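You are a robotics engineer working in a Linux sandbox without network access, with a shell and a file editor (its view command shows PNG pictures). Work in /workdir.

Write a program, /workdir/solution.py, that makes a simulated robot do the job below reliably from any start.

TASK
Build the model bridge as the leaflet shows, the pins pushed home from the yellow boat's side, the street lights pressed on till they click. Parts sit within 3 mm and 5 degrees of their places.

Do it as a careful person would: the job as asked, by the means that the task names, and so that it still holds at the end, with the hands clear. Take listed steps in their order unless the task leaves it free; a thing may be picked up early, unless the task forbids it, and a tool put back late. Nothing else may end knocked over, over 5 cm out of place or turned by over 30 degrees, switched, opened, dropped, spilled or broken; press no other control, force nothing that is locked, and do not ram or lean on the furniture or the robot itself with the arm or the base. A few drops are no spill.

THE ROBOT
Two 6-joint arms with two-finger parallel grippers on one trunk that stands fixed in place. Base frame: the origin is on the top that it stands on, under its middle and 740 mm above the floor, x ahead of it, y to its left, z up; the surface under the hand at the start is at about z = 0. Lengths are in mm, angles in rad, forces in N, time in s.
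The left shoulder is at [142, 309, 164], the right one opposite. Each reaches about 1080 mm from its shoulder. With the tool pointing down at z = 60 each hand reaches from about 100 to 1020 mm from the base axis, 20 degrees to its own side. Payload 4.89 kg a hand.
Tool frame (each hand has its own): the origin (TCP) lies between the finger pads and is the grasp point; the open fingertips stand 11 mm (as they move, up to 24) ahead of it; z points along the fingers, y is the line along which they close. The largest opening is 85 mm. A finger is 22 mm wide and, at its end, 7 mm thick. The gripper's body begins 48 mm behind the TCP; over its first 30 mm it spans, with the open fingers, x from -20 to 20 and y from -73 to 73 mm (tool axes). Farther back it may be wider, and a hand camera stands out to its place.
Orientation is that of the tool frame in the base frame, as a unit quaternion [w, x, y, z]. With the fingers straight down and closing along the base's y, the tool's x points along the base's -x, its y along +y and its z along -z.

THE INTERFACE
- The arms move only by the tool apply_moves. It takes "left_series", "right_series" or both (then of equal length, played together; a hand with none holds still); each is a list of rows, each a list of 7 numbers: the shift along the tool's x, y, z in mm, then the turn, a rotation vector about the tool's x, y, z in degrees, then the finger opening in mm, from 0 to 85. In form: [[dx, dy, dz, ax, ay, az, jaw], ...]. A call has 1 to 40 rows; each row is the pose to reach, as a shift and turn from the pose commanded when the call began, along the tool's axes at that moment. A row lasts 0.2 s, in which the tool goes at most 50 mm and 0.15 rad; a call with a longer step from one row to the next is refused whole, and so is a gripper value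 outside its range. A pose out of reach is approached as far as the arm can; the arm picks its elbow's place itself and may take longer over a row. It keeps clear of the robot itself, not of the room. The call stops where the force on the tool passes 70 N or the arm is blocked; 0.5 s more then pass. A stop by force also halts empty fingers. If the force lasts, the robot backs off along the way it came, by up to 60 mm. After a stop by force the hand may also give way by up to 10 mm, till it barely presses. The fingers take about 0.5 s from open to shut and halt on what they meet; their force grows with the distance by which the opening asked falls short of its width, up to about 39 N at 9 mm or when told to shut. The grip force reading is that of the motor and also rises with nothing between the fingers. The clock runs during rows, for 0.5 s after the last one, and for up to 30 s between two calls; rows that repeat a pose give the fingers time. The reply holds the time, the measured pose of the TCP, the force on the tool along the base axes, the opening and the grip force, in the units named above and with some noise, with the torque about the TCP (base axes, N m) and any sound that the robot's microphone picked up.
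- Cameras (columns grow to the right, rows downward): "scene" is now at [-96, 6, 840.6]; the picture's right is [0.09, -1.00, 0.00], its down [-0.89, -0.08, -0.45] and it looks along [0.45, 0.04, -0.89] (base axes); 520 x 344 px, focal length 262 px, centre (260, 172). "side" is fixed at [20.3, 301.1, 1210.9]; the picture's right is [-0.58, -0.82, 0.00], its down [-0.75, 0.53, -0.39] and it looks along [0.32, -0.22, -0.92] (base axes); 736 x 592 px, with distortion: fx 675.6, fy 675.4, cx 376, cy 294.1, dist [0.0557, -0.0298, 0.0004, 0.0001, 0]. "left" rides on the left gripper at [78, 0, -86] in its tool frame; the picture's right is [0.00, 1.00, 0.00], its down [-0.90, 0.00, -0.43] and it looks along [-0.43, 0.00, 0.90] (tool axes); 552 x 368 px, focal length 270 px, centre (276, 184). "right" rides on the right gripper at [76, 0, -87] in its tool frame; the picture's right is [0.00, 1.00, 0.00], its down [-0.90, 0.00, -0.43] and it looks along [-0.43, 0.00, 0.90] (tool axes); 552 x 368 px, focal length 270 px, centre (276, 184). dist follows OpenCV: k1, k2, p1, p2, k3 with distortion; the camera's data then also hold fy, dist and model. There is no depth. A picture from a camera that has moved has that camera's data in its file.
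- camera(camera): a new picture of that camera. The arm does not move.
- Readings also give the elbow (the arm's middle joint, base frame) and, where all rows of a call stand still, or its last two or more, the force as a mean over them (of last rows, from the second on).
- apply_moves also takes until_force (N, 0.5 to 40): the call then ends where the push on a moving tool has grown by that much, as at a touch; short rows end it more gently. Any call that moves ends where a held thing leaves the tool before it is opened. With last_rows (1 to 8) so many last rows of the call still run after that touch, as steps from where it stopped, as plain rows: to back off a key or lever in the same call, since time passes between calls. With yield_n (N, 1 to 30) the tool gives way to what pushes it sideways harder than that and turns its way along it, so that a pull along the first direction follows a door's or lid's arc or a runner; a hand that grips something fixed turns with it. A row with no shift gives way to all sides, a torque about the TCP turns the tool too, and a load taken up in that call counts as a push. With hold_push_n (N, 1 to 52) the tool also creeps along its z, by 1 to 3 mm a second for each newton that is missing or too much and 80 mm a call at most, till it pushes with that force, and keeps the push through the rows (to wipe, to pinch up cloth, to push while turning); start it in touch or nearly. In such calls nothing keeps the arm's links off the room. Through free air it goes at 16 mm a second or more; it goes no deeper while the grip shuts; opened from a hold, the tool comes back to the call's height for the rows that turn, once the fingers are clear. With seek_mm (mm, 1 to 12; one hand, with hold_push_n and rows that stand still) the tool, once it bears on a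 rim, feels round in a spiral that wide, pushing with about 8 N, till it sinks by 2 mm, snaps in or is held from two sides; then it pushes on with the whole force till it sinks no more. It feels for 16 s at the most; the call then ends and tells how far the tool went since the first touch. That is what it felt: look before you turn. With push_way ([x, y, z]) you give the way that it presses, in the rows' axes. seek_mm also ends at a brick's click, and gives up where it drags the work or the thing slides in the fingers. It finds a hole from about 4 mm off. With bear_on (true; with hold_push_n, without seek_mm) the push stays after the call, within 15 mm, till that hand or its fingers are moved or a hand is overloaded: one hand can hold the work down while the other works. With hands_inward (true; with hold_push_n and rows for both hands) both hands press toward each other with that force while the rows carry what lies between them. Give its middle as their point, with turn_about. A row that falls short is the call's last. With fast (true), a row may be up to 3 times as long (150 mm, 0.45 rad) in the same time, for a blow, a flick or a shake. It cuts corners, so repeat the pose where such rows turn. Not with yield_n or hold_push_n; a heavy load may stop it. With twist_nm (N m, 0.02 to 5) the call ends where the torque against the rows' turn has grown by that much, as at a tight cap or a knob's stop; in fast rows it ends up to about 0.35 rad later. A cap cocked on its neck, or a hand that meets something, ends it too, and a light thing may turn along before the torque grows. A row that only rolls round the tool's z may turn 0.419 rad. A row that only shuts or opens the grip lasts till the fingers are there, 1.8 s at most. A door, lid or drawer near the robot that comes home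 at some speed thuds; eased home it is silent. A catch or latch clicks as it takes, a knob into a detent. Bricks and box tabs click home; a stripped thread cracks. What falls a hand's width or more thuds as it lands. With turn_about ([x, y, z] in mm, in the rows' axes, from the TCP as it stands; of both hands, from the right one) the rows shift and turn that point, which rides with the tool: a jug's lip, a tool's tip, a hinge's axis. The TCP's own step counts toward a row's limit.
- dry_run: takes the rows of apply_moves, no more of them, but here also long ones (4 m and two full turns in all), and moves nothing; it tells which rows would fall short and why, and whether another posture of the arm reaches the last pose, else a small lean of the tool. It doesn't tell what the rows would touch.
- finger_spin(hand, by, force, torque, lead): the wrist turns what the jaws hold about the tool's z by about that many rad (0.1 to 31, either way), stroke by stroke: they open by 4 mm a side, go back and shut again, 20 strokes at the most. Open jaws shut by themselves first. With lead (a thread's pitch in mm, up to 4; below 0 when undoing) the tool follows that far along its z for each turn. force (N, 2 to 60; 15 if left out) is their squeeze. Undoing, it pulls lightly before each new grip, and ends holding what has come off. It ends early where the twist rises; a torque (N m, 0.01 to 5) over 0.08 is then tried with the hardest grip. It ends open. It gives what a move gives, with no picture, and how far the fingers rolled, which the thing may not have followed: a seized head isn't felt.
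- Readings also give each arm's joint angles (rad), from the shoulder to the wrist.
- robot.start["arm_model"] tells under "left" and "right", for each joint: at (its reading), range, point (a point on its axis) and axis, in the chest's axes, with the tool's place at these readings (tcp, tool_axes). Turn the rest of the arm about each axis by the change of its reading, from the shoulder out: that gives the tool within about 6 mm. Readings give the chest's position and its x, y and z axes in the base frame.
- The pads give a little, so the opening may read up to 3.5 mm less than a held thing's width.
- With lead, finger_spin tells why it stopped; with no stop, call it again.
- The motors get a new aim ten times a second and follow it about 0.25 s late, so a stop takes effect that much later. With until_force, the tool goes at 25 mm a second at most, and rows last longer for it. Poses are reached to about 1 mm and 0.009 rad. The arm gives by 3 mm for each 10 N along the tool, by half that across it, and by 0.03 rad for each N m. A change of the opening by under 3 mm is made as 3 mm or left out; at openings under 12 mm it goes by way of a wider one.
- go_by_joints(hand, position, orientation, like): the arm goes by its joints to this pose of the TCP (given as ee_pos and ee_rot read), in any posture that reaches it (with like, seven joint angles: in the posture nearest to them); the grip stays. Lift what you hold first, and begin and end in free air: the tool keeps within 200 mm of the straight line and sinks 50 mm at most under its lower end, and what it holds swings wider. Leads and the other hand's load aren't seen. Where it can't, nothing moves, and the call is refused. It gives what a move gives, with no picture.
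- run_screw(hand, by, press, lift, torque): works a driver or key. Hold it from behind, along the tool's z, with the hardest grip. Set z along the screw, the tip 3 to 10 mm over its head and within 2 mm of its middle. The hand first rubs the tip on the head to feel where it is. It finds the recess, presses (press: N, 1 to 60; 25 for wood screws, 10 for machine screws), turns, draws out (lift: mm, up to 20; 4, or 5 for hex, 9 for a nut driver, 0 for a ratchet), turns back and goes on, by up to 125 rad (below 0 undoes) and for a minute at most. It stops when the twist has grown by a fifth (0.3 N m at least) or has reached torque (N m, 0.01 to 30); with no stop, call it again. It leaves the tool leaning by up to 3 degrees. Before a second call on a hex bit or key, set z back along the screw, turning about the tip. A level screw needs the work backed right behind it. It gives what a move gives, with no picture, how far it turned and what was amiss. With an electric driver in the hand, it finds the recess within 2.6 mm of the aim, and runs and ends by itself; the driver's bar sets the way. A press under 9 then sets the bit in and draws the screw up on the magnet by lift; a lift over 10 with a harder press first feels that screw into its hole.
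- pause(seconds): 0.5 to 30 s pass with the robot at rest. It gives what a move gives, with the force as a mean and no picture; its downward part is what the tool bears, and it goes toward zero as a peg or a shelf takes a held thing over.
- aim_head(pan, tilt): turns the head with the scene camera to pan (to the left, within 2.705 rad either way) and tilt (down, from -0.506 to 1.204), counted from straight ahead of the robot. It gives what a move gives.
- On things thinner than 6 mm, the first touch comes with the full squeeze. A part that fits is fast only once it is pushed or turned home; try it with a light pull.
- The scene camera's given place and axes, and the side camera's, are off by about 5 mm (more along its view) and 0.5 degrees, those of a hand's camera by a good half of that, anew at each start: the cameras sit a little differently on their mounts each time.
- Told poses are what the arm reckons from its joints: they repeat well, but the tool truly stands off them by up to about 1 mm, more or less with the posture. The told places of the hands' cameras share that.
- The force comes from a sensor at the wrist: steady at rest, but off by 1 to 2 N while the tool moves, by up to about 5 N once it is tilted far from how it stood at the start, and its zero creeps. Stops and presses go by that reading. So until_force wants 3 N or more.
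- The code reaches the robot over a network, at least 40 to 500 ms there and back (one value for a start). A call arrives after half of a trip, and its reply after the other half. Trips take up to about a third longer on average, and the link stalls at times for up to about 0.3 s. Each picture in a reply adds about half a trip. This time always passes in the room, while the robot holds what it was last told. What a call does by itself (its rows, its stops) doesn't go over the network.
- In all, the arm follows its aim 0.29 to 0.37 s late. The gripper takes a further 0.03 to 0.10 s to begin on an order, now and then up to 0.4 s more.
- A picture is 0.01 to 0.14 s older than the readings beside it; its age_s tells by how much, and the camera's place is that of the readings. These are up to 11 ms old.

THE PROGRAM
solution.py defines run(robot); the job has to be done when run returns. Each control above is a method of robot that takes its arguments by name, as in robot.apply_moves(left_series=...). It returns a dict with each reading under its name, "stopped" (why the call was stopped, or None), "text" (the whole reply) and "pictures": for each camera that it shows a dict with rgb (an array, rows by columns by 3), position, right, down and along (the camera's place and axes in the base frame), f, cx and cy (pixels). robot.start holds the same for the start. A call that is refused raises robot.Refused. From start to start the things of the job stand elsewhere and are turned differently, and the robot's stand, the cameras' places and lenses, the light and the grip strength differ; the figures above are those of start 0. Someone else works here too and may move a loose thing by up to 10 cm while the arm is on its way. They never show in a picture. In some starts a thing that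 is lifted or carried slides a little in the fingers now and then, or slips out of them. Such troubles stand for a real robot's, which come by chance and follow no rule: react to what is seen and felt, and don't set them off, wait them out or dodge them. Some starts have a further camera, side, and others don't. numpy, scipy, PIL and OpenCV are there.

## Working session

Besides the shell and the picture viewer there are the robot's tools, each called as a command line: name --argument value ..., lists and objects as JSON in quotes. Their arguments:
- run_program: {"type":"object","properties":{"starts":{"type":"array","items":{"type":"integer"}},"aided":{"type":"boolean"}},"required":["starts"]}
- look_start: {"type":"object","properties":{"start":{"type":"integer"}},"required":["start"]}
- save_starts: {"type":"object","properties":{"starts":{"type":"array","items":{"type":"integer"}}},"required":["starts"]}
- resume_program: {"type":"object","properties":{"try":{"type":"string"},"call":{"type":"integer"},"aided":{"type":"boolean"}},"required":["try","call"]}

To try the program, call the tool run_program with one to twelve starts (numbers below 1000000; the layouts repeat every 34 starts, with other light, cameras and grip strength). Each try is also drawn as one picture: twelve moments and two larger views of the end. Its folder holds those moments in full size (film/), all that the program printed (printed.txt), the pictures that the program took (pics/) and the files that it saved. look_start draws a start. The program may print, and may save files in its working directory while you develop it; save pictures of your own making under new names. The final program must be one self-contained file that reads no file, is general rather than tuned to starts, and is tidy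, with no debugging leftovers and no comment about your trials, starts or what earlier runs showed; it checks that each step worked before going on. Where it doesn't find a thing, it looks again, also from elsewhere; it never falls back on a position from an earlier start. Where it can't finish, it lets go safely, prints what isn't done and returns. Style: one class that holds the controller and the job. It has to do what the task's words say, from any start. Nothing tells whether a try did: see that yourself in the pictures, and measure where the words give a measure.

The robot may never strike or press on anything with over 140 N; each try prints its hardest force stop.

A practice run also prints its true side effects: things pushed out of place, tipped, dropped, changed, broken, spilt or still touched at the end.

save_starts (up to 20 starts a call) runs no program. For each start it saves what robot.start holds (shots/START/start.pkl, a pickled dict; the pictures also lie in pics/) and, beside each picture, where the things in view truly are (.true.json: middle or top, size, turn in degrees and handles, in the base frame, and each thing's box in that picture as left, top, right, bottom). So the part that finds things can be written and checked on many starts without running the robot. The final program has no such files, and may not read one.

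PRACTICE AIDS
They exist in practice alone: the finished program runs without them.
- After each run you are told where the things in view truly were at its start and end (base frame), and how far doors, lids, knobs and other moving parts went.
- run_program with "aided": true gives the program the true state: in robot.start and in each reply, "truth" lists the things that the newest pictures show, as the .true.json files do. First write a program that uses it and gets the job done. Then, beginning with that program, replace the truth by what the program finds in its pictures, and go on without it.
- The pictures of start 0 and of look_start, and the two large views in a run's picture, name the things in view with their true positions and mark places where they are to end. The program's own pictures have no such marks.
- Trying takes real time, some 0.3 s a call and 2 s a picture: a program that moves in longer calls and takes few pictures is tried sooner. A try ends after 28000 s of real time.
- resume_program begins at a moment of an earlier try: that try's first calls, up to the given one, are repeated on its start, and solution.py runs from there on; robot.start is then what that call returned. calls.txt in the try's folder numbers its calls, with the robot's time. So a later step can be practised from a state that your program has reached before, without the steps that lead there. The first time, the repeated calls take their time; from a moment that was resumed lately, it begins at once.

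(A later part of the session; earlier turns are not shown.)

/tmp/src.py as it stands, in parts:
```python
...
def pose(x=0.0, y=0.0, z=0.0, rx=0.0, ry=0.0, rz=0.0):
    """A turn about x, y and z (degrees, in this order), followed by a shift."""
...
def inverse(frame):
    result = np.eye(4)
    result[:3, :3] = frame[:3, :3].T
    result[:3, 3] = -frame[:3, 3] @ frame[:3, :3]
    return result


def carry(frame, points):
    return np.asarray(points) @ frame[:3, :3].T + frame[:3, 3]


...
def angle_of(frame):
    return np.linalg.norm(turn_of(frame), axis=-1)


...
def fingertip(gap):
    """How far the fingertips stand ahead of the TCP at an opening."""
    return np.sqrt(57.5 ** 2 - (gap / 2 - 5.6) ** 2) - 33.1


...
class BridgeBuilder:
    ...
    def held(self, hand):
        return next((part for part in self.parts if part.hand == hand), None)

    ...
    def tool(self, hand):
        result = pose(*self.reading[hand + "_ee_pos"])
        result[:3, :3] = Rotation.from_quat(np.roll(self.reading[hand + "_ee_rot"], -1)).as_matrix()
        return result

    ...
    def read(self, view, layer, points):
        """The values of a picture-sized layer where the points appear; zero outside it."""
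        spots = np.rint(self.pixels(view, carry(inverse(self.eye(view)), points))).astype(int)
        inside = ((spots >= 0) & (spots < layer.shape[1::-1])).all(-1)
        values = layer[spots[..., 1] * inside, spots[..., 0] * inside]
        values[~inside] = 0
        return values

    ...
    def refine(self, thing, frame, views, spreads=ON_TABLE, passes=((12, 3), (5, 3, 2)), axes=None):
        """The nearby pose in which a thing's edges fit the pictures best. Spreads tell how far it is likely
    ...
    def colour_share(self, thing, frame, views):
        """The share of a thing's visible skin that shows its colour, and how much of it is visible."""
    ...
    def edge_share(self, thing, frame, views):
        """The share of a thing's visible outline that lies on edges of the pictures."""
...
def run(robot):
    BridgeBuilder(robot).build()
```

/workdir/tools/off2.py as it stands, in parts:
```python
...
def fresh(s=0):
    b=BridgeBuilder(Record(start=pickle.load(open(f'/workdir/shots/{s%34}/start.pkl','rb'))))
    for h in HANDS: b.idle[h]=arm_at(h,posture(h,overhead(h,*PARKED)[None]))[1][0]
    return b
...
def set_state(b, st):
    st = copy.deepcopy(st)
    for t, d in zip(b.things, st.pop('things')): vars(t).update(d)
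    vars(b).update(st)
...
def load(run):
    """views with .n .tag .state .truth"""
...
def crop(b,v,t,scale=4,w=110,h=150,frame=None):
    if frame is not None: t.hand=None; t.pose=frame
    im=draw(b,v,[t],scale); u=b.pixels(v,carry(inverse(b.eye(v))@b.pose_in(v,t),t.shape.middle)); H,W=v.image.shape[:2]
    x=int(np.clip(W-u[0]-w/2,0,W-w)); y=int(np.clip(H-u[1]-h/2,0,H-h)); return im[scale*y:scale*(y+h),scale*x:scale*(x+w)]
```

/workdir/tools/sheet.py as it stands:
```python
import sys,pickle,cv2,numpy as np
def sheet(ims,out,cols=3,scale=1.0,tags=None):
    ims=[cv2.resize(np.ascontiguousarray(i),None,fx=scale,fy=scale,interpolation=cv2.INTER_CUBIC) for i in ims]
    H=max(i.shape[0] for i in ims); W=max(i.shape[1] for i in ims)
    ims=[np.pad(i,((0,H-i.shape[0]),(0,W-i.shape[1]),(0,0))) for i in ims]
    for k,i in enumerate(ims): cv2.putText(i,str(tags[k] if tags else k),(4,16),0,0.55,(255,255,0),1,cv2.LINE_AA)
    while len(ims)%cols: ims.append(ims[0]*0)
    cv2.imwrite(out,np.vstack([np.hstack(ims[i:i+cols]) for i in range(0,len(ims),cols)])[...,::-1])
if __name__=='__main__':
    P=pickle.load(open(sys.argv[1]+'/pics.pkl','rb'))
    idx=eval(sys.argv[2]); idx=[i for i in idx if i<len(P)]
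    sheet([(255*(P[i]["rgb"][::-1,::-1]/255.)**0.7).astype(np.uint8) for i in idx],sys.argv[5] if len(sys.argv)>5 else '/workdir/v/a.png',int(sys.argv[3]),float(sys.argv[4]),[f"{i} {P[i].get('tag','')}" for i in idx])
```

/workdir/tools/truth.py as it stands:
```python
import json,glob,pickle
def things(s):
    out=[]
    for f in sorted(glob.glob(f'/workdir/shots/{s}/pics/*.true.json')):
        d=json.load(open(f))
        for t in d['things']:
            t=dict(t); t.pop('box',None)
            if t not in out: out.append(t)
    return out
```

```bash
cd /workdir && cat src/f_job.py
```

```text
    # ------------------------------------------------------------------------------------ planning

    def free_places(self, kind):
        taken = [part.place[:3, 3] for part in self.parts if part.kind is kind and part.place is not None]
        return [place for place in kind.places if all(np.linalg.norm(place[:3, 3] - spot) > 10 for spot in taken)]

    def lodged(self, part):
        """The free place that a loose part has partly gone into, with how far it is off it; or None."""
        kind, frame = part.kind, inverse(self.plate.pose) @ part.pose
        for place in self.free_places(kind):
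            place = min((place @ twin for twin in kind.twins), key=lambda twin: angle_of(inverse(twin) @ frame))
            offset = carry(place, part.shape.middle) - carry(frame, part.shape.middle)
            turn = turn_of(inverse(place) @ frame)
            turn = np.degrees(np.linalg.norm(turn if kind.axis is None else np.cross(turn, kind.axis)))
            if np.linalg.norm(np.cross(offset, kind.way)) < 5 and -4 < offset @ kind.way < kind.lead - 2 and turn < 12:
                return Record(place=place, short=offset @ kind.way, distance=np.linalg.norm(offset), turn=turn)
        return None

    @staticmethod
    def strain(hand, tools):
        """How awkward tool poses are for an arm."""
        lean = np.degrees(np.arccos(np.clip(-tools[:, 2, 2], -1, 1)))
        stretch = np.maximum(np.linalg.norm(tools[:, :3, 3] - shoulder(hand), axis=1) - 550, 0)
        strain = (lean / 30) ** 2 + stretch / 250 + (posture(hand, tools)[:, 5] / 3.5) ** 4
        return np.where((lean < 80) & np.isfinite(strain), strain, np.inf)

    def hand_room(self, hand, part, tool, width, clear):
        """The room that the hand has to take or leave a part at a tool pose, and to carry it between there and
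        a pose that is clear of it; and the best opening."""
        closed = self.room(hand, np.array([tool, *line(tool, clear, 15)]), width, apart_from=[part]).min()
        best = -np.inf, width
        for opening in (width + 16, width + 9):
            if closed > 0 and best[0] < min(closed, 5):
                tools = np.array([tool @ pose(z=-back) for back in (0, 15, 30, HOVER, 75)])
                best = max(best, (min(closed, self.room(hand, tools, opening, apart_from=[part]).min()), opening))
        return best

    def plan(self, parts, goals, approaches=None):
        """The easiest transfer of one of these parts to one of these goals, or None. Each goal is reached from
        its approach, or else from above."""
        kind, holder = parts[0].kind, parts[0].hand
        if len(goals) == 0:
            return None
        grasps = [Record(frame=parts[0].grasp, width=parts[0].width, cost=0)] if holder else kind.grasps
        frames = np.array([grasp.frame for grasp in grasps])
        approaches = pose(z=LIFT) @ goals if approaches is None else approaches
        goals, approaches = ([frame @ twin for frame in group for twin in kind.twins] for group in (goals, approaches))
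        ends = np.array([goal @ frames for goal in goals])
        costs = np.zeros((2, len(parts), *ends.shape[:2])) + [grasp.cost for grasp in grasps]
        for side, hand in enumerate(HANDS):
            costs[side] += self.strain(hand, ends.reshape(-1, 4, 4)).reshape(ends.shape[:2])
            for index, part in enumerate(parts):
                starts = part.pose @ frames
                costs[side, index] += np.linalg.norm((ends - starts)[..., 3], axis=2) / 400
                costs[side, index] += (0 if hand == holder else np.inf) if holder else self.strain(hand, starts)
                for failed_hand, tool in part.failed:
                    for tools in (starts, ends):
                        alike = np.abs((tools - tool) * (1, 1, 1, 0.01)).max(axis=(-1, -2)) < 0.2
                        costs[side, index] += 6 * alike * (failed_hand == hand)
        rooms, best = {}, None

        def room(hand, part, tool, width, clear):
            key = hand, width, *np.rint(tool[:3] * (20, 20, 20, 1)).ravel()
            if key not in rooms:
                rooms[key] = self.hand_room(hand, part, tool, width, clear)
            return rooms[key]

        for side, index, goal, grasp in zip(*np.unravel_index(np.argsort(costs, axis=None), costs.shape)):
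            cost, hand, part, width = costs[side, index, goal, grasp], HANDS[side], parts[index], grasps[grasp].width
            if cost >= (best.cost if best else np.inf):
                break
            start = part.pose @ frames[grasp]
            take = (30, width) if holder else room(hand, part, start, width, pose(z=LIFT) @ start)
            leave = room(hand, part, ends[goal, grasp], width, approaches[goal] @ frames[grasp]) if take[0] > 1 else take
            cost += sum(0.5 * max(0, 8 - space) for space, _ in (take, leave))
            if leave[0] > 1 and (best is None or cost < best.cost):
                best = Record(cost=cost, hand=hand, part=part, grasp=frames[grasp], width=width, goal=goals[goal],
                              opening=take[1], release=leave[1], room=min(take[0], leave[0]), place=None, lodged=False)
        return best

    def plan_fitting(self, parts):
        """A transfer that fits one of these parts, or None. One that is partly in is finished first."""
        kind, plate = parts[0].kind, self.plate.pose
        begun = [part for part in parts if self.lodged(part)][:1]
        places = [self.lodged(begun[0]).place] if begun else self.free_places(kind)
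        job = self.plan(begun or parts, plate @ places, plate @ [way_in(kind, place)[0] for place in places])
        if job:
            job.place, job.lodged = places[0] if begun else inverse(plate) @ job.goal, bool(begun)
        return job

    def free_spots(self, part):
        """A few spots on the table, in easy reach, with the most space for setting a part down."""
        spots = lattice((130, 620), np.add(self.table[1], (110, -110)), 20, 5).reshape(-1, 3)
        space = np.min([distance_to(thing.shape, carry(inverse(thing.pose), spots)) for thing in self.known([part])]
                       + [np.linalg.norm((spots - shoulder(hand))[:, :2], axis=1) - 200 for hand in HANDS]
                       + [np.linalg.norm(spots, axis=1) - 140], axis=0)
        merit = np.minimum(space, part.shape.radius + 55) - 0.03 * np.linalg.norm(spots - part.pose[:3, 3], axis=1)
        for _ in range(3):
            spot = spots[merit.argmax()]
            merit[np.linalg.norm(spots - spot, axis=1) < 120] = -np.inf
            yield pose(*spot[:2])

    def resting_places(self, part, rest):
        outline = thinned(np.vstack([part.shape.corners, part.shape.edges[:, :3], part.shape.skin[:, :3]]), 8)
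        frames = [spot @ pose(rz=turn) @ rest for spot in self.free_spots(part)
                  for turn in range(0, 360 // len(part.kind.twins) if rest[2, 2] > 0.9 else 360, 45)]
        return [frame for frame in frames if all(
            distance_to(thing.shape, carry(inverse(thing.pose) @ frame, outline)).min() > 10 for thing in self.known([part]))]

    def plan_detour(self, part, rest, plan_onward):
        """A transfer of a part to a free spot, chosen so that the job after it is easy; or None."""
        start, onward = part.pose, []
        places = self.resting_places(part, rest)
        if self.plan([part], places) is None:
            return None
        for part.pose in places:
            job = plan_onward()
            onward += [(job.cost, part.pose)] if job else []
        part.pose = start
        for slack in (1.5, np.inf):
            job = self.plan([part], [frame for cost, frame in onward if cost < min(cost for cost, _ in onward) + slack])
            if job:
                return job
        return None

    def plan_step(self, part):
        """A transfer that fits a part or stands it on a free spot, or None."""
        return self.plan_fitting([part]) or self.plan([part], self.resting_places(part, part.kind.upright))

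    def plan_clearing(self, part):
        """A transfer that takes away a loose part which is in the way of another, or None."""
        others = sorted((other for other in self.loose() if other is not part),
                        key=lambda other: -np.linalg.norm((other.pose - part.pose)[:3, 3]))
        poses = [other.pose for other in others]
        plans = [lambda: self.plan_fitting([part])]
        plans += [lambda rest=rest: self.plan([part], self.resting_places(part, rest))
                  for rest in [part.kind.upright] + part.kind.falls]
        for other in others:
            other.pose = None
        wanted, in_the_way = next((plan for plan in plans if plan()), None), []
        for other, other.pose in zip(others, poses):
            if wanted and not wanted():
                other.pose = None
                in_the_way.append(other)
        for other, other.pose in zip(others, poses):
            pass
        for other in in_the_way:
            onward = wanted if len(in_the_way) == 1 else lambda: Record(cost=0)
            job = self.plan_detour(other, other.kind.upright, onward)
            if job:
                return job
        return None

    def next_job(self, parts):
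        """A transfer that fits one of these parts, or else one that makes this possible; or None."""
        job = self.plan_fitting(parts)
        if job is None or job.room < 2 and not job.lodged:
            detours = [self.plan_detour(part, part.kind.upright, lambda: self.plan_fitting([part])) for part in parts]
            job = min((detour for detour in detours if detour and (job is None or detour.room > 3)),
                      key=lambda detour: detour.cost, default=job)
        for part in parts:
            for fall in part.kind.falls if part.pose[2, 2] < 0.9 else ():
                job = job or self.plan_detour(part, fall, lambda: self.plan_step(part))
        for part in parts:
            job = job or self.plan_clearing(part)
        return job

    # -------------------------------------------------------------------------------------- skills

    def pick(self, job):
        """Takes hold of a part; tells whether all was still as it had been planned for."""
        hand, part = job.hand, job.part
        self.use(hand)
        for above in (150, 0):
            self.travel(hand, part.pose @ job.grasp @ pose(z=-HOVER), above, job.opening)
            view = self.look(hand)
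            before, round_part = part.pose, part.kind.axis is Z and part.pose[2, 2] > 0.9
            part.pose = self.refine(part, before, [view], (*ON_TABLE[:5], 0 if round_part else 0.2))
            gone = self.gone([view])
            if gone or np.linalg.norm((part.pose - before)[:3, 3]) > 5:
                self.find_again([part, *gone])
                return False
        tool = part.pose @ job.grasp
        self.settle(hand, tool @ pose(z=-HOVER + 10))
        if not self.slide(hand, tool, step=5.0, until_force=7):
            raise RuntimeError(f"the fingers met something on their way to the {part.kind.name}")
        self.settle(hand, tool)
        tool = self.tool(hand)
        self.set_jaw(hand, 0)
        if not -3.6 < self.gap(hand) - job.width < 2.5:
            raise RuntimeError(f"the fingers did not get hold of the {part.kind.name}")
        off_middle = (inverse(tool) @ part.pose @ job.grasp)[1, 3]
        part.hand, part.width, part.grasp = hand, job.width, inverse(part.pose) @ tool @ pose(y=off_middle)
        return True

    def feel_in(self, hand, goal, way):
        """Moves gently to a goal until the tool is there or stuck. Only a downward move goes on against some
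        resistance, as the plate would slide away from another."""
        def short():
            return (goal - self.tool(hand))[:3, 3] @ way

        for _ in range(5):
            self.slide(hand, pose(*1.5 * way) @ goal, step=3.0, until_force=4 if way[2] < -0.5 else 3)
            stuck = short()
            if stuck < 1 or way[2] > -0.5:
                break
            self.shift(hand, 2.5 * way, step=1.5, rest=1)
            if stuck - short() < 1:
                break

    def press_on(self, hand):
        """Presses a held part down until it clicks."""
        for force in (28, 42):
            if not self.held(hand).clicked:
                self.send(hand, [self.aim[hand]] * 8, hold_push_n=force, push_way=(-self.aim[hand][2, :3]).tolist())

    def let_go(self, hand, opening):
        """Eases off any push, opens the fingers and draws them back."""
        push = self.force(hand)[2]
        if push > 4:
            self.shift(hand, Z * push * (0.15 + 0.15 * self.aim[hand][2, 2] ** 2))
        part = self.held(hand)
        if part:
            part.hand, part.pose = None, self.tool(hand) @ inverse(part.grasp)
        self.set_jaw(hand, opening)
        self.slide(hand, self.tool(hand) @ pose(z=-HOVER - 15), step=15.0, rest=2)

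    def measure(self, job):
        """Looks at a held part and at the bridge; gives the plate's pose and how far the part is off its place."""
        view = self.look(job.hand)
        self.measure_grip(job.part, view)
        bridge, middle = self.measure_bridge([view]), job.part.shape.middle
        return bridge, carry(inverse(bridge) @ self.pose_in(view, job.part), middle) - carry(job.place, middle)

    def bring(self, job):
        """Carries a held part to where it enters its place."""
        hand, part = job.hand, job.part
        self.travel(hand, self.plate.pose @ way_in(part.kind, job.place)[0] @ part.grasp)
        bridge, offset = self.measure(job)
        for side in (1, -1, 1, -1):
            tools = bridge @ way_in(part.kind, job.place, side) @ part.grasp
            if len(tools) == 1 or np.linalg.norm(offset[:2]) < 2.5:
                return bridge, offset
            if self.room(hand, tools, job.width, apart_from=[part]).min() < -2:
                break
            self.settle(hand, tools[0])
            all(self.slide(hand, tool, step=3.0, until_force=4) for tool in tools[1:])
            bridge, offset = self.measure(job)
        raise RuntimeError(f"the {part.kind.name} did not go between the trusses")

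    def seat(self, job):
        """Feels a held part into its place and lets it go."""
        hand, part, kind, place = job.hand, job.part, job.part.kind, job.place
        entry = kind.slant * unit(place[:3, 3] * (1, 1, 0)) / kind.lead - kind.way

        def tool_at(short, aside=0 * Z):
            return bridge @ pose(*entry * short + aside) @ place @ part.grasp

        bridge, offset = self.measure(job) if job.lodged else self.bring(job)
        deepest, tries = np.inf, 0
        while (short := -offset @ kind.way) > max(kind.enough, min(0.8 * tries, 2.2)):
            way, stuck = bridge[:3, :3] @ kind.way, short > deepest - 3
            tries += stuck
            cramped = self.room(hand, line(tool_at(short), tool_at(0), 15), job.width, apart_from=[part]).min() < -1.5
            if cramped or tries == len(FEELERS):
                self.shift(hand, -way * max(0, kind.lead + 12 - short), step=8.0)
                raise RuntimeError(f"the {kind.name} " + ("slid in the fingers" if cramped else "did not go in"))
            aside = FEELERS[tries] @ kind.feelers
            if stuck:
                self.shift(hand, way * (0.3 * np.clip(self.force(hand) @ way, -30, 0) - 4), step=4.0)
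            self.settle(hand, tool_at(min(short + 4 * stuck, kind.lead + 4), aside))
            deepest = min(deepest, short, kind.lead - 7 * (way[2] > -0.5))
            self.feel_in(hand, tool_at(58 if short > 62 else 0, aside), way)
            bridge, offset = self.measure(job)
        if kind.name == "street light":
            self.press_on(hand)
        self.let_go(hand, job.release)
        if kind.name == "street light" and not part.clicked:
            raise RuntimeError("the street light did not click")
        part.place = place

    def set_down(self, job):
        hand, part = job.hand, job.part
        self.travel(hand, pose(z=25) @ job.goal @ part.grasp)
        planned = part.grasp
        self.measure_grip(part, self.look(hand))
        if self.room(hand, (job.goal @ part.grasp)[None], job.width, apart_from=[part])[0] < -8:
            part.grasp = planned
        self.settle(hand, pose(z=10) @ job.goal @ part.grasp)
        self.feel_in(hand, job.goal @ part.grasp, -Z)
        self.let_go(hand, job.release)
        part.pose = pose(*(part.pose - job.goal)[:2, 3]) @ job.goal

    def sits_right(self, part, views):
        """Whether the pictures show a part in its place."""
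        frame = self.refine(part, part.pose, views, (1, 1, 0.2, 0.006, 0.006, 0.01), [(5, 3, 2)])
        error = carry(frame, part.shape.middle) - carry(part.pose, part.shape.middle)
        return np.linalg.norm(error) < 2.5 and self.edge_share(part, frame, views) > 0.45

    def inspect(self, parts, views):
        """Checks fitted parts, in doubt from several sides. One that is out of place counts as loose again."""
        self.move_bridge(self.plate.pose)
        self.follow_bridge(views)
        doubtful = [part for part in parts if not self.sits_right(part, views)]
        for part in doubtful:
            part.fallen = True
        if doubtful:
            self.find_again(doubtful)

    def take_stock(self):
        """Counts loose parts as fitted that were found to be in their places."""
        for part in self.loose() if self.plate.pose is not None else ():
            fit = self.lodged(part)
            if fit and fit.distance < 2.5 and fit.short < 1.8 and fit.turn < 4:
                if part.clicked or part.kind.name != "street light":
                    part.place, part.pose = fit.place, self.plate.pose @ fit.place
            elif fit is None:
                part.clicked = False

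    # ------------------------------------------------------------------------------------- the job

    def get_ready(self):
        for hand in HANDS:
            self.shift(hand, max(0, 360 - self.tool(hand)[2, 3]) * Z)
            self.idle[hand] = self.balls(hand)
        views = self.survey()
        for hand in HANDS:
            self.learn_wood([view for view in views if view.hand == hand])
        self.find_table(views)
        self.plate.pose = self.search(self.plate, views)[1]
        self.calibrate(views)
        self.locate(views)
        if self.missing():
            self.look_everywhere(views)

    def carry_out(self, job):
        if not self.pick(job):
            return
        if not job.lodged:
            self.shift(job.hand, LIFT * Z, step=12.0)
        if job.place is None:
            self.set_down(job)
        else:
            self.seat(job)
            self.inspect([job.part], [self.look(job.hand)])

    def recover(self, job):
        """After a setback, leaves the hand empty and clear and the part at a known place."""
        hand, part = job.hand, job.part
        part.failed.append((hand, self.tool(hand)))
        for drop, rest in itertools.product((0, 4, 12, 30), [part.kind.upright] + part.kind.falls):
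            with suppress(RuntimeError):
                back = part.hand and self.plan([part], self.resting_places(part, pose(z=drop) @ rest))
                if back:
                    self.set_down(back)
                    break
        else:
            with suppress(RuntimeError):
                self.let_go(hand, job.opening)
        if part.place is None and part.pose is not None:
            part.fallen = True
            self.find_again([part])

    def work_on(self, kind):
        """Takes one step toward fitting the parts of a kind."""
        parts = [part for part in self.loose() if part.kind is kind]
        fallen = [part for part in parts if part.fallen]
        job = fallen and self.next_job(fallen) or len(parts) > len(fallen) and self.next_job(parts)
        if not job:
            for part in parts:
                part.pose = None
            self.look_everywhere()
            raise RuntimeError(f"no {kind.name} was found that can be fitted")
        try:
            self.carry_out(job)
        except RuntimeError as setback:
            print(f"Setback: {setback}.")
            self.setbacks += 1
            self.recover(job)

    def check_bridge(self):
        """Looks the whole bridge over. The pins lock the piers, the deck and the trusses, and so vouch for them."""
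        views = [view for y in (-110, 110) for view in self.look_round(carry(self.plate.pose, (-20, y, 20)), 2)]
        self.inspect([part for part in self.parts if part.kind.name not in ("pier", "deck", "truss")], views)

    def unfinished(self):
        return [kind for kind in self.kit if self.free_places(kind)]

    def build(self):
        self.get_ready()
        for _ in range(70):
            if self.setbacks > 14 or not self.unfinished():
                break
            try:
                if self.plate.pose is None:
                    self.look_everywhere()
                    raise RuntimeError("the base plate was lost from sight")
                self.work_on(self.unfinished()[0])
                self.take_stock()
                if not self.unfinished():
                    self.check_bridge()
                    self.take_stock()
            except RuntimeError as setback:
                print(f"Setback: {setback}.")
                self.setbacks += 4
        for hand in HANDS:
            with suppress(RuntimeError):
                self.park(hand)
        left = [f"{len(self.free_places(kind))} x {kind.name}" for kind in self.unfinished()]
        print("Not fitted: " + ", ".join(left) + "." if left else "The bridge is built.")


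def run(robot):
    BridgeBuilder(robot).build()
```

```bash
cd /workdir && cat src/z_dev.py; cat tools/off2.py; cat tools/ed.py; cat tools/show.sh; cat tools/t_plan.py; cat /tmp/a.py
```

```text
# ======================= development shim (not part of the final program)
import pickle, time, traceback, sys, base64, copy
np.set_printoptions(suppress=True, precision=1, linewidth=200)
RESUME = None
STOP_AFTER = None
def brief(T):
    return f"{T[:3,3].round(1)}{np.degrees(Rotation.from_matrix(T[:3,:3]).as_euler('xyz')).round(1)}"
def small(T):
    return f"{T[:3,3].round(1)}{np.degrees(turn_of(T)).round(1)}"
class Spy:
    def __init__(s, robot):
        s.robot, s.start, s.Refused, s.n, s.truth, s.log, s.t = robot, robot.start, robot.Refused, 0, [], [], 0
    def __getattr__(s, name):
        def call(**k):
            s.n += 1
            r = getattr(s.robot, name)(**k)
            s.t = r.get('time_s', s.t)
            s.log.append((s.n, name, k, {a: b for a, b in r.items() if a != 'pictures'}))
            if name == 'camera': s.truth = r.get('truth') or []
            extra = [l for l in r['text'].split('\n') if l.strip() and not l.startswith(('left_', 'right_', 'time_s', 'chest', 'head pan'))]
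            extra = [l for l in extra if 'joints allow' not in l and 'changed by as much' not in l]
            if name != 'camera' and extra: print('   !', s.n, extra)
            return r
        return call
def state_of(b):
    return copy.deepcopy(dict(things=[{k: v for k, v in vars(t).items() if k not in ('kind', 'shape')} for t in b.things],
        **{k: v for k, v in vars(b).items() if k in ('aim', 'jaw', 'idle', 'mounts', 'mount_error', 'wood', 'table')}))
def set_state(b, st):
    st = copy.deepcopy(st)
    for t, d in zip(b.things, st.pop('things')): vars(t).update(d)
    vars(b).update(st)
class Dev(BridgeBuilder):
    def __init__(s, robot):
        super().__init__(robot); s.views_, s.marks_, s.jobs_ = [], {}, 0
    def say(s, *a): print(f'[{s.robot.n} t{s.robot.t:.0f} c{time.process_time():.0f}]', *a, flush=True)
    def err(s, part, frame=None):
        frame = part.pose if frame is None else frame
        c = carry(frame, part.shape.middle)
        L = [t for t in s.robot.truth if t['name'].split()[-1] == part.kind.name.split()[-1]]
        if not L: return ''
        t = min(L, key=lambda t: np.linalg.norm(t['centre'] - c))
        yaw = np.degrees(np.arctan2(frame[1, 0], frame[0, 0]))
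        return f"true-est {(t['centre'] - c).round(1)} yaw {(t['yaw'] - yaw + 45) % 90 - 45:.1f} tilt {t.get('tilt')}"
    def look(s, hand):
        v = super().look(hand)
        s.views_.append((s.robot.n, sys._getframe(1).f_code.co_name, {k: x for k, x in vars(v).items() if k != 'image'}, state_of(s), s.robot.truth))
        return v
    def get_ready(s):
        if RESUME: return set_state(s, pickle.loads(base64.b64decode(RESUME)))
        super().get_ready()
        s.say('ready; missing', [t.kind.name for t in s.missing()], 'plate', brief(s.plate.pose), 'table', np.array(s.table).ravel())
    def search(s, thing, views, *a, **k):
        r = super().search(thing, views, *a, **k)
        if r[0] < 0.6 or s.jobs_: s.say('  search', thing.kind.name, round(r[0], 2), r[1] is not None and brief(r[1]))
        return r
    def next_job(s, parts):
        s.jobs_ += 1
        if STOP_AFTER and s.jobs_ > STOP_AFTER or s.setbacks > 5 or s.jobs_ > 34: raise KeyboardInterrupt
        if s.robot.log and s.robot.log[-1][1] == 'camera': s.reading = s.robot.pause(seconds=0.5)
        s.marks_[s.robot.n] = state_of(s)
        j = super().next_job(parts)
        s.say('JOB', j and f"{j.part.kind.name} {j.hand} from {brief(j.part.pose)} to {'place' + brief(j.place) if j.place is not None else 'table' + brief(j.goal)} grasp {brief(j.grasp)} room {np.round(j.room)}")
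        return j
    def pick(s, job):
        before = job.part.pose
        r = super().pick(job)
        s.say('  picked', r, 'moved', job.part.pose is not None and small(inverse(before) @ job.part.pose), r and s.err(job.part), 'gap', s.gap(job.hand))
        return r
    def find_again(s, things):
        s.say('  FIND AGAIN', [(t.kind.name, t.pose is not None and t.pose[:3, 3]) for t in things])
        return super().find_again(things)
    def measure_grip(s, part, view):
        before = part.grasp
        r = super().measure_grip(part, view)
        s.say('  grip', small(before @ inverse(part.grasp)), s.err(part, view.tool @ inverse(part.grasp)), 'fits', round(s.fits(part, view.tool @ inverse(part.grasp), [view]), 2))
        return r
    def follow_bridge(s, *a, **k):
        before = s.plate.pose
        r = super().follow_bridge(*a, **k)
        if r is None or np.abs(r - before).max() > 1: s.say('  bridge', r is not None and small(inverse(before) @ r))
        return r
    def measure(s, job):
        r = super().measure(job); s.say('  offset', r[1]); return r
    def feel_in(s, hand, *a, **k):
        super().feel_in(hand, *a, **k); s.say('  feel short', round((a[0] - s.tool(hand))[:3, 3] @ a[1], 1), 'F', s.force(hand))
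    def press_on(s, hand, *a, **k):
        before = s.tool(hand)
        r = super().press_on(hand, *a, **k); s.say('  press went', (s.tool(hand) - before)[:3, 3], 'F', s.force(hand), r); return r
    def sits_right(s, part, views):
        r = super().sits_right(part, views)
        f = s.refine(part, part.pose, views, (1, 1, 0.2, 0.006, 0.006, 0.01), [(5, 3, 2)])
        s.say('  sits', r, part.kind.name, small(inverse(part.pose) @ f), round(s.edge_share(part, f, views), 2), s.err(part))
        return r
def run(robot):
    b = Dev(Spy(robot))
    try: b.build()
    except BaseException: traceback.print_exc(file=sys.stdout)
    b.say('END')
    pickle.dump(dict(views=b.views_, marks=b.marks_, log=b.robot.log), open('log.pkl', 'wb'))
    print(' ' * 2500)
# offline harness
import sys,pickle,time,glob; sys.path.insert(0,'/workdir/tools')
src=''.join(open(f).read() for f in sorted(glob.glob('/workdir/src/[a-y]_*.py')))
open('/tmp/src.py','w').write(src); exec(compile(src,'/tmp/src.py','exec'))
from sheet import sheet
from truth import things as true_things
np.set_printoptions(suppress=True,precision=2,linewidth=200)
def true_pose(b,t):
    kind=[k for k in b.kit if k.name.split()[-1]==t['name'].split()[-1]][0]
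    return kind,pose(*t['centre'],rz=t['yaw']+(-90 if kind.name=='ramp' else 90),ry=t['tilt'] if kind.name=='pin' else 0)@pose(*-kind.shape.middle)
def fresh(s=0):
    b=BridgeBuilder(Record(start=pickle.load(open(f'/workdir/shots/{s%34}/start.pkl','rb'))))
    for h in HANDS: b.idle[h]=arm_at(h,posture(h,overhead(h,*PARKED)[None]))[1][0]
    return b
def load_old(run):
    P=pickle.load(open(run+'/pics.pkl','rb')); b=fresh(); V=[]
    for p in P:
        h=p['hand']
        if h not in HANDS: continue
        T=np.eye(4); T[:3,:3]=Rotation.from_matrix(np.stack([p['right'],p['down'],p['along']],1)).as_matrix(); T[:3,3]=p['position']
        W=np.eye(4); W[:3,3],W[:3,:3]=p['tcp']; b.mounts[h].append(inverse(W)@T)
        V.append(Record(hand=h,rgb=p['rgb'],image=p['rgb'].astype(np.float32),told=T,tool=W,gap=p['gap'],f=p['f'],centre=np.array([p['cx'],p['cy']])-.5,colours=None,balls=np.vstack([HEAD_POST,b.idle[HANDS[h=='left']],arm_at(h,posture(h,W[None]))[1][0,:FOREARM_BALLS]])))
    return b,V
def draw(b,v,things=None,scale=2):
    im=cv2.resize((255*(v.image/255.)**0.7).astype(np.uint8),None,fx=scale,fy=scale,interpolation=cv2.INTER_CUBIC)
    for t in things or b.known():
        T=b.pose_in(v,t); s=b.outline(v,t,T)
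        for u in b.pixels(v,carry(inverse(b.eye(v))@T,s[:,:3])): cv2.circle(im,tuple((((u+.5)*scale-.5)*16).astype(int)),12 if scale>1 else 5,(0,255,255),-1,cv2.LINE_AA,4)
    return im[::-1,::-1]
def layout(s):
    SC=pickle.load(open('/workdir/scenery.pkl','rb'))
    b=fresh(s); b.plate.pose,b.leaflet.pose,b.cradle.pose=SC[s]; p=b.plate.pose[:3,3]; b.table=((-40,p[0]+472),(p[1]-600,p[1]+600))
    for t in true_things(s):
        k,T=true_pose(b,t); part=[x for x in b.parts if x.kind is k and x.pose is None]
        if part and not any(np.linalg.norm((x.pose-T)[:3,3])<5 for x in b.known()): part[0].pose=T
    for x in b.known():
        if x.kind.name=='pin': x.pose[2,3]=8.94 if x.pose[2,3]<11 else 12.97
    R=[x.pose for x in b.known() if x.kind.name=='truss']
    if len(R)==2: b.rack.pose=R[0]@pose((inverse(R[0])@R[1])[0,3]/2,0,-8)
    return b

def plot(b,k=.55):
    im=np.full((int(900*k),int(1500*k),3),225,np.uint8); px=lambda p:(np.c_[750-p[:,1],820-p[:,0]]*k).astype(np.int32)
    C=dict(print=(90,140,220),grey=(130,130,130),black=(20,20,20),red=(220,0,0),yellow=(240,200,0),white=(255,255,255),green=(0,120,0),paper=(190,190,200))
    for t in b.known():
        for c,p in t.shape.pieces: cv2.fillConvexPoly(im,cv2.convexHull(px(carry(t.pose,p))),C.get(c,(200,150,90)))
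    for c,r in (((60,420),60),((60,-420),60),((0,0),55)): cv2.circle(im,tuple(map(int,px(np.array([c]))[0])),int(r*k),(60,60,60),2)
    return im

import copy
def set_state(b, st):
    st = copy.deepcopy(st)
    for t, d in zip(b.things, st.pop('things')): vars(t).update(d)
    vars(b).update(st)
def small(T): return f"{T[:3,3].round(1)}{np.degrees(turn_of(T)).round(2)}"
def load(run):
    """views with .n .tag .state .truth"""
    run=run if run.startswith('runs') else glob.glob('runs/'+run)[0]
    L=pickle.load(open(run+'/log.pkl','rb')); b=fresh(); V=[]
    F=[f for f in sorted(glob.glob(run+'/pics/*.png'),key=lambda f:int(f.split('/')[-1].split('_')[0])) if not f.split('/')[-1].startswith('000')]
    for (n,tag,v,st,tr),f in zip(L['views'],F):
        assert v['hand'] in f
        V.append(Record(**v,n=n,tag=tag,state=st,truth=tr,file=f,image=cv2.imread(f)[...,::-1].astype(np.float32)))
    b.L=L; return b,V
def at(b,V,n):
    v=min(V,key=lambda v:abs(v.n-n)); set_state(b,v.state); return v
def crop(b,v,t,scale=4,w=110,h=150,frame=None):
    if frame is not None: t.hand=None; t.pose=frame
    im=draw(b,v,[t],scale); u=b.pixels(v,carry(inverse(b.eye(v))@b.pose_in(v,t),t.shape.middle)); H,W=v.image.shape[:2]
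    x=int(np.clip(W-u[0]-w/2,0,W-w)); y=int(np.clip(H-u[1]-h/2,0,H-h)); return im[scale*y:scale*(y+h),scale*x:scale*(x+w)]
import glob
def ed(old,new):
    F=[f for f in sorted(glob.glob('/workdir/src/*.py')) if old in open(f).read()]
    assert len(F)==1 and open(F[0]).read().count(old)==1,(F,old)
    s=open(F[0]).read(); open(F[0],'w').write(s.replace(old,new))
def put(new,name=None):
    """replace a whole def (method or function) by name"""
    import re
    new=new.strip('\n')+'\n' if new else ''; name=name or re.search(r'def (\w+)',new).group(1); n=0
    for f in sorted(glob.glob('/workdir/src/[a-y]_*.py')):
        s=open(f).read(); m=re.search(r'^(?: *@.*\n)?( *)def '+name+r'\(.*\n(?:(?:\n*\1 .*\n))*',s,re.M)
        if m: open(f,'w').write(s[:m.start()]+new+s[m.end()+(not new):]); n+=1
    assert n==1,(name,n)
show () 
{ 
    awk -v a=$2 -v b=$3 '{n=substr($1,2)+0; if(n>=a&&n<=b) print}' runs/$1/printed.txt | sed -E 's/ t[0-9]+ c[0-9]+//; s/  +/ /g; s/\[ /[/g; s/ \]/]/g; s/-0\. /0 /g; s/true-est/e/' | cut -c1-150
}
exec(open('tools/off2.py').read())
def pretend(b,h,T):
    b.aim[h]=T; b.reading[h+'_joint angles']=np.insert(posture(h,T[None])[0],2,0)
def play(b,s,verbose=False,drop=None):
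    out=[]; t0=time.time(); last=None; n=0
    for h in HANDS: pretend(b,h,overhead(h,*FOLDED))
    for kind in b.kit:
        while True:
            parts=[x for x in b.known() if x.kind is kind and x.place is None]
            if not parts: break
            if drop: drop(b,kind,parts,out)
            n+=1
            j=b.next_job([p for p in parts if p.fallen] or parts) if n<45 else None
            if j is None: p=([p for p in parts if p.fallen] or parts)[0]; out.append(f'NOPLAN {kind.name} {p.pose[:2,3].round()}'); p.place=b.free_places(kind)[0]; p.pose=b.plate.pose@p.place; continue
            h=j.hand; S=j.part.pose@j.grasp; E=j.goal@j.grasp; note='p'
            try:
                if last and last!=h: b.route(last,overhead(last,*FOLDED),None); pretend(b,last,overhead(last,*FOLDED))
                last=h; note='a'
                b.reading[h+'_finger_gap']=j.opening; b.route(h,S@pose(z=-HOVER),j.opening)
                pretend(b,h,pose(z=LIFT)@S); j.part.hand=h; j.part.grasp=j.grasp; b.reading[h+'_finger_gap']=j.width; note='c'
                b.route(h,b.plate.pose@way_in(kind,j.place)[0]@j.grasp if j.place is not None else pose(z=25)@E,None); note='' if j.place is not None else f'DETOUR{E[:2,3].round()}up{j.goal[2,2]:.0f}'
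            except RuntimeError: note='NOROUTE'+note
            lean=np.degrees(np.arccos(min(1,-S[2,2])))
            if note or j.room<2 or lean>50 or verbose: out.append(f'{j.part.kind.name[-5:]} {h[0]} {S[:2,3].round()} l{lean:.0f} r{j.room:.1f} {note}')
            j.part.hand=None; j.part.pose=j.goal; j.part.place=j.place; pretend(b,h,E@pose(z=-60))
    print(s,len(b.known())-4,f'{time.time()-t0:.0f}s',' | '.join(out).replace('. ',' ').replace('.]',']').replace('[ ','['),flush=True)
if __name__=='__main__' and len(sys.argv)>1:
    for s in eval(sys.argv[1]): play(layout(s),s,len(sys.argv)>2)
exec(open('tools/off2.py').read())
G=pickle.load(open('/tmp/grips.pkl','rb')); b=fresh(); R={}
for v in G:
    v.image=v.image.astype(np.float32); set_state(b,v.state); p=b.held(v.hand)
    g=p.grasp; b.measure_grip(p,v); F=v.tool@inverse(p.grasp)
    c=carry(F,p.shape.middle); L=[t for t in v.truth if t['name'].split()[-1]==p.kind.name.split()[-1]]
    if not L: continue
    t=min(L,key=lambda t:np.linalg.norm(t['centre']-c)); e=(t['centre']-c)@F[:3,:3]
    if np.linalg.norm(e)>1.8 or p.kind.axis is not None: print(v.run[-7:],v.n,p.kind.name,e.round(1),small(g@inverse(p.grasp)),round(b.fits(p,F,[v]),2))
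    if np.linalg.norm(e)<5: R.setdefault(p.kind.name,[]).append([*e,b.fits(p,F,[v])])
for k,x in R.items(): print(k,len(x),np.median(x,0),np.std(x,0))
```

```bash
cd /workdir && export OMP_NUM_THREADS=1 && cat > /tmp/b.py <<'E'
exec(open('tools/off2.py').read())
G=pickle.load(open('/tmp/grips.pkl','rb')); b=fresh(); R={}
ims=[]
for v in G:
    v.image=v.image.astype(np.float32); set_state(b,v.state); p=b.held(v.hand)
    if p.kind.name not in sys.argv[1:]: continue
    pads = v.tool @ pose(z=fingertip(v.gap) - 8)
    pads = pads @ pose(ry=np.degrees(np.arctan2(pads[2, 0], pads[2, 2])))
    E=v.tool@inverse(p.grasp); c=carry(E,p.shape.middle); L=[t for t in v.truth if t['name'].split()[-1]==p.kind.name.split()[-1]]
    if not L: continue
    t=min(L,key=lambda t:np.linalg.norm(t['centre']-c))
    out=[]
    for sw,dn,db in ((.2,.1,0),(.2,5,.04),(5,5,.12)):
        F=b.refine(p,E,[v],(sw,.15,dn,.003,.08 if db else .03,.003),[(24 if db else 10,5),(8,3,2)],pads)
        out.append(f"{((t['centre']-carry(F,p.shape.middle))@F[:3,:3]).round(1)} {np.degrees(angle_of(inverse(E)@F)):.1f} {b.colour_share(p,F,[v])[0]:.2f} {b.edge_share(p,F,[v]):.2f}")
    print(v.run[-7:],v.n,((t['centre']-c)@E[:3,:3]).round(1),' | '.join(out))
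E
timeout 500 python /tmp/b.py pin truss | sed -E 's/  +/ /g; s/\[ /[/g; s/ \]/]/g'
```

```text
_start1 197 [-0.1 1.2 0.6] [-0.2 1.7 0.6] 0.7 0.89 0.75 | [-0.1 1.9 1.8] 1.8 0.89 0.76 | [-0.1 2.4 3.4] 4.2 0.86 0.73
_start1 233 [0.3 1.9 0.8] [0.2 3.1 0.8] 2.6 0.89 0.71 | [0.1 3.3 0.9] 2.8 0.86 0.73 | [0.4 -0. 1.8] 3.4 0.89 0.67
_start1 271 [1.2 0.9 0.1] [0.5 -0.2 -3.3] 4.4 0.86 0.67 | [1.1 0.1 -1.6] 0.7 0.82 0.75 | [-0.9 0.2 -0.2] 0.8 0.91 0.74
_start1 315 [1.2 1.2 0.3] [1.2 0.6 -0.9] 1.4 0.85 0.59 | [1.3 0.6 -1.8] 0.4 0.85 0.71 | [-1.9 0.7 0.5] 0.9 0.91 0.73
_start1 403 [-0.5 0.6 0.] [-0.3 0.3 -0.8] 1.3 0.93 0.74 | [-0.9 0.3 -0.2] 1.7 0.93 0.76 | [-1.6 0.3 0.3] 2.0 0.93 0.76
_start1 494 [-3.4 0.4 7.7] [-2.9 0.6 4.6] 4.5 0.96 0.40 | [-2.7 0.1 3.1] 8.5 0.95 0.60 | [-0.5 0.4 1.] 7.6 0.93 0.62
_start1 536 [-3.9 -0.2 -16.3] [-1.4 0.5 -11.] 7.3 0.81 0.53 | [-0.7 0.6 -0.4] 18.8 0.98 0.75 | [-0.8 0.6 -1.4] 16.7 0.97 0.74
_start1 573 [0.4 -0.2 0.8] [-0.2 0.2 -0.5] 1.6 0.95 0.69 | [0.4 0.2 -1.1] 1.1 0.95 0.70 | [-0.7 0.1 -0.2] 1.6 0.95 0.71
start17 197 [0.7 1.8 -0.8] [0.5 1.8 -0.8] 0.3 0.89 0.79 | [0.6 1.5 -0.2] 0.1 0.89 0.80 | [0.6 0.6 0.4] 0.2 0.89 0.82
start17 225 [-0.3 0.7 -0.5] [-0.2 0.9 -0.4] 0.7 0.89 0.81 | [-0.4 2.9 1.8] 4.6 0.94 0.77 | [-0.4 -0.2 0.6] 0.2 0.93 0.84
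start17 257 [-0.4 -0.9 0.8] [-0.7 -0.2 0.9] 0.6 0.93 0.76 | [-0.3 -0.2 0.9] 3.1 0.92 0.75 | [0.5 -0.1 1.8] 5.1 0.87 0.78
start17 350 [-0.2 -0.1 -0.2] [-0.1 0. -0.6] 0.6 0.90 0.79 | [-0. -0. -0.6] 0.8 0.90 0.80 | [0.2 0. -0.8] 0.7 0.87 0.80
start17 433 [-0.4 0. -0.1] [-0.6 -0.3 -0.4] 0.7 0.77 0.77 | [-0.4 -0.3 -0.5] 1.5 0.79 0.77 | [0. -0.3 -1.] 3.6 0.78 0.77
start17 466 [-0.7 0.5 0.4] [-1.4 -0.2 -0.1] 1.0 0.93 0.56 | [-1.2 -0.2 0.5] 2.6 0.92 0.57 | [-1.4 -0.2 0.3] 1.9 0.92 0.57
start17 489 [-0.5 0.9 -0.3] [-1. 1. -0.1] 0.2 0.78 0.74 | [-0.3 1. 1.1] 0.9 0.78 0.73 | [0.2 0.9 -2.4] 8.4 0.77 0.76
_start2 195 [-0.2 0.7 -0.3] [-0.2 1.1 -0.3] 1.2 0.86 0.69 | [-0.3 1.4 -2.6] 1.4 0.85 0.69 | [-0.2 -0.1 0.7] 0.9 0.89 0.71
_start2 244 [-0.2 1.4 -0.5] [-0.2 2.5 -0.5] 2.2 0.86 0.71 | [-0.1 2.8 -0.6] 2.5 0.86 0.71 | [-0.1 0.2 0.2] 0.4 0.86 0.77
_start2 287 [0. 1. 0.4] [-0.3 0.9 -0.2] 0.8 0.88 0.83 | [0.2 0.8 -0.8] 0.4 0.88 0.83 | [0.1 0.7 -0.7] 0.5 0.88 0.84
_start2 316 [1.9 0.1 0.] [1.5 0.2 -2.8] 3.5 0.80 0.57 | [1.8 -0. -2.] 0.1 0.86 0.67 | [0.2 0.1 -0.8] 0.6 0.83 0.69
_start2 413 [0.3 -0.3 0.5] [0.3 -0. -0.6] 1.2 0.92 0.66 | [0.4 -0. -0.9] 0.9 0.90 0.66 | [0.2 -0. -0.8] 0.9 0.90 0.66
_start2 452 [-1.8 -0.1 -12.2] [-2.1 -0.2 -12.9] 0.9 0.56 0.36 | [0.6 -0. -7.4] 8.0 0.58 0.50 | [-1.7 0.1 -1.2] 14.4 0.68 0.75
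_start2 486 [-2.3 0.1 0.8] [-1.8 0.2 -0.] 1.0 0.93 0.84 | [-2.5 0.2 0.4] 1.2 0.96 0.84 | [-1.1 0.2 -0.6] 0.7 0.93 0.84
start27 174 [-0.4 -0.5 0.4] [-0.3 -0.8 0.4] 0.9 0.93 0.80 | [-0.3 0.4 -1.9] 1.4 0.94 0.80 | [-0.4 0.7 -0.6] 0.3 0.93 0.81
_start3 148 [-0.5 -0.3 0.4] [-0.5 -0.2 0.4] 0.5 0.86 0.75 | [-0.3 -0.2 -1.1] 0.7 0.89 0.78 | [-0.3 -1.2 1.5] 2.9 0.89 0.68
_start3 178 [0.5 -0.4 -0.1] [0.2 -1.1 -0.1] 1.2 0.92 0.73 | [0.3 -2.4 1.5] 3.9 0.93 0.72 | [0.2 1.4 0.5] 1.5 0.92 0.70
_start3 207 [0.7 -0. 0.3] [0.2 0.8 -0.4] 1.0 0.88 0.69 | [0.6 0.7 -0.9] 0.8 0.92 0.68 | [0.1 0.9 -0.5] 1.0 0.92 0.70
_start3 291 [1.3 -0.1 0.8] [0.6 0.5 -0.2] 1.0 0.90 0.66 | [1.3 0.3 -1.] 0.3 0.89 0.72 | [-0.2 0.3 0.] 0.8 0.92 0.74
_start3 373 [-1. 0.2 0.6] [-1.4 -0. -0.3] 1.0 0.95 0.71 | [-1.1 0. -0.6] 0.8 0.95 0.71 | [-0.8 0. -0.7] 0.7 0.95 0.71
start31 191 [-0.3 -0.2 -3.5] [-0.5 0.5 -3.5] 1.2 0.95 0.72 | [-0.4 -1.6 1.6] 2.7 0.87 0.77 | [-0.4 -0.8 2.5] 2.6 0.90 0.79
start31 215 [-0.2 -0.6 0.6] [-0.3 -0.3 0.6] 0.5 0.89 0.80 | [-0.3 -2.2 2.7] 3.5 0.83 0.80 | [-0.2 -1.2 2.3] 2.0 0.89 0.82
start31 278 [-0. -0.5 0.] [-0.8 -0.2 -0.7] 1.0 0.91 0.70 | [0. -0.2 -1.5] 0.6 0.89 0.71 | [-0.6 -0.2 -1.] 0.8 0.94 0.71
start31 339 [1.2 0.1 -0.] [0.8 0.3 -1.2] 1.2 0.90 0.67 | [0.8 0.4 -1.4] 0.9 0.91 0.66 | [0.6 0.2 -1.2] 1.0 0.89 0.65
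start31 380 [0.2 -0.1 0.2] [-0. 0.6 -0.4] 0.9 0.95 0.66 | [-0.2 0.6 -1.3] 3.8 0.93 0.69 | [-0.2 0.6 -1.4] 3.4 0.94 0.67
```

```bash
cd /workdir && export OMP_NUM_THREADS=1 && cat > /tmp/c.py <<'E'
exec(open('tools/off2.py').read())
G=pickle.load(open('/tmp/grips.pkl','rb')); b=fresh(); R={}
ims=[]
for v in G:
    if (v.run[-7:].strip('_'),v.n) not in [('start1',271),('start2',316),('start17',489),('start31',191),('start1',233),('start3',291)]: continue
    v.image=v.image.astype(np.float32); set_state(b,v.state); p=b.held(v.hand)
    ims.append(crop(b,v,p,3,150,130) if p.kind.name=='pin' else cv2.resize(crop(b,v,p,2,300,260),(450,390),interpolation=cv2.INTER_AREA))
cv2.imwrite('/tmp/o.png',np.vstack([np.hstack(ims[:3]),np.hstack(ims[3:6])])[...,::-1])
E
timeout 500 python /tmp/c.py
```

```text
(no output)
```

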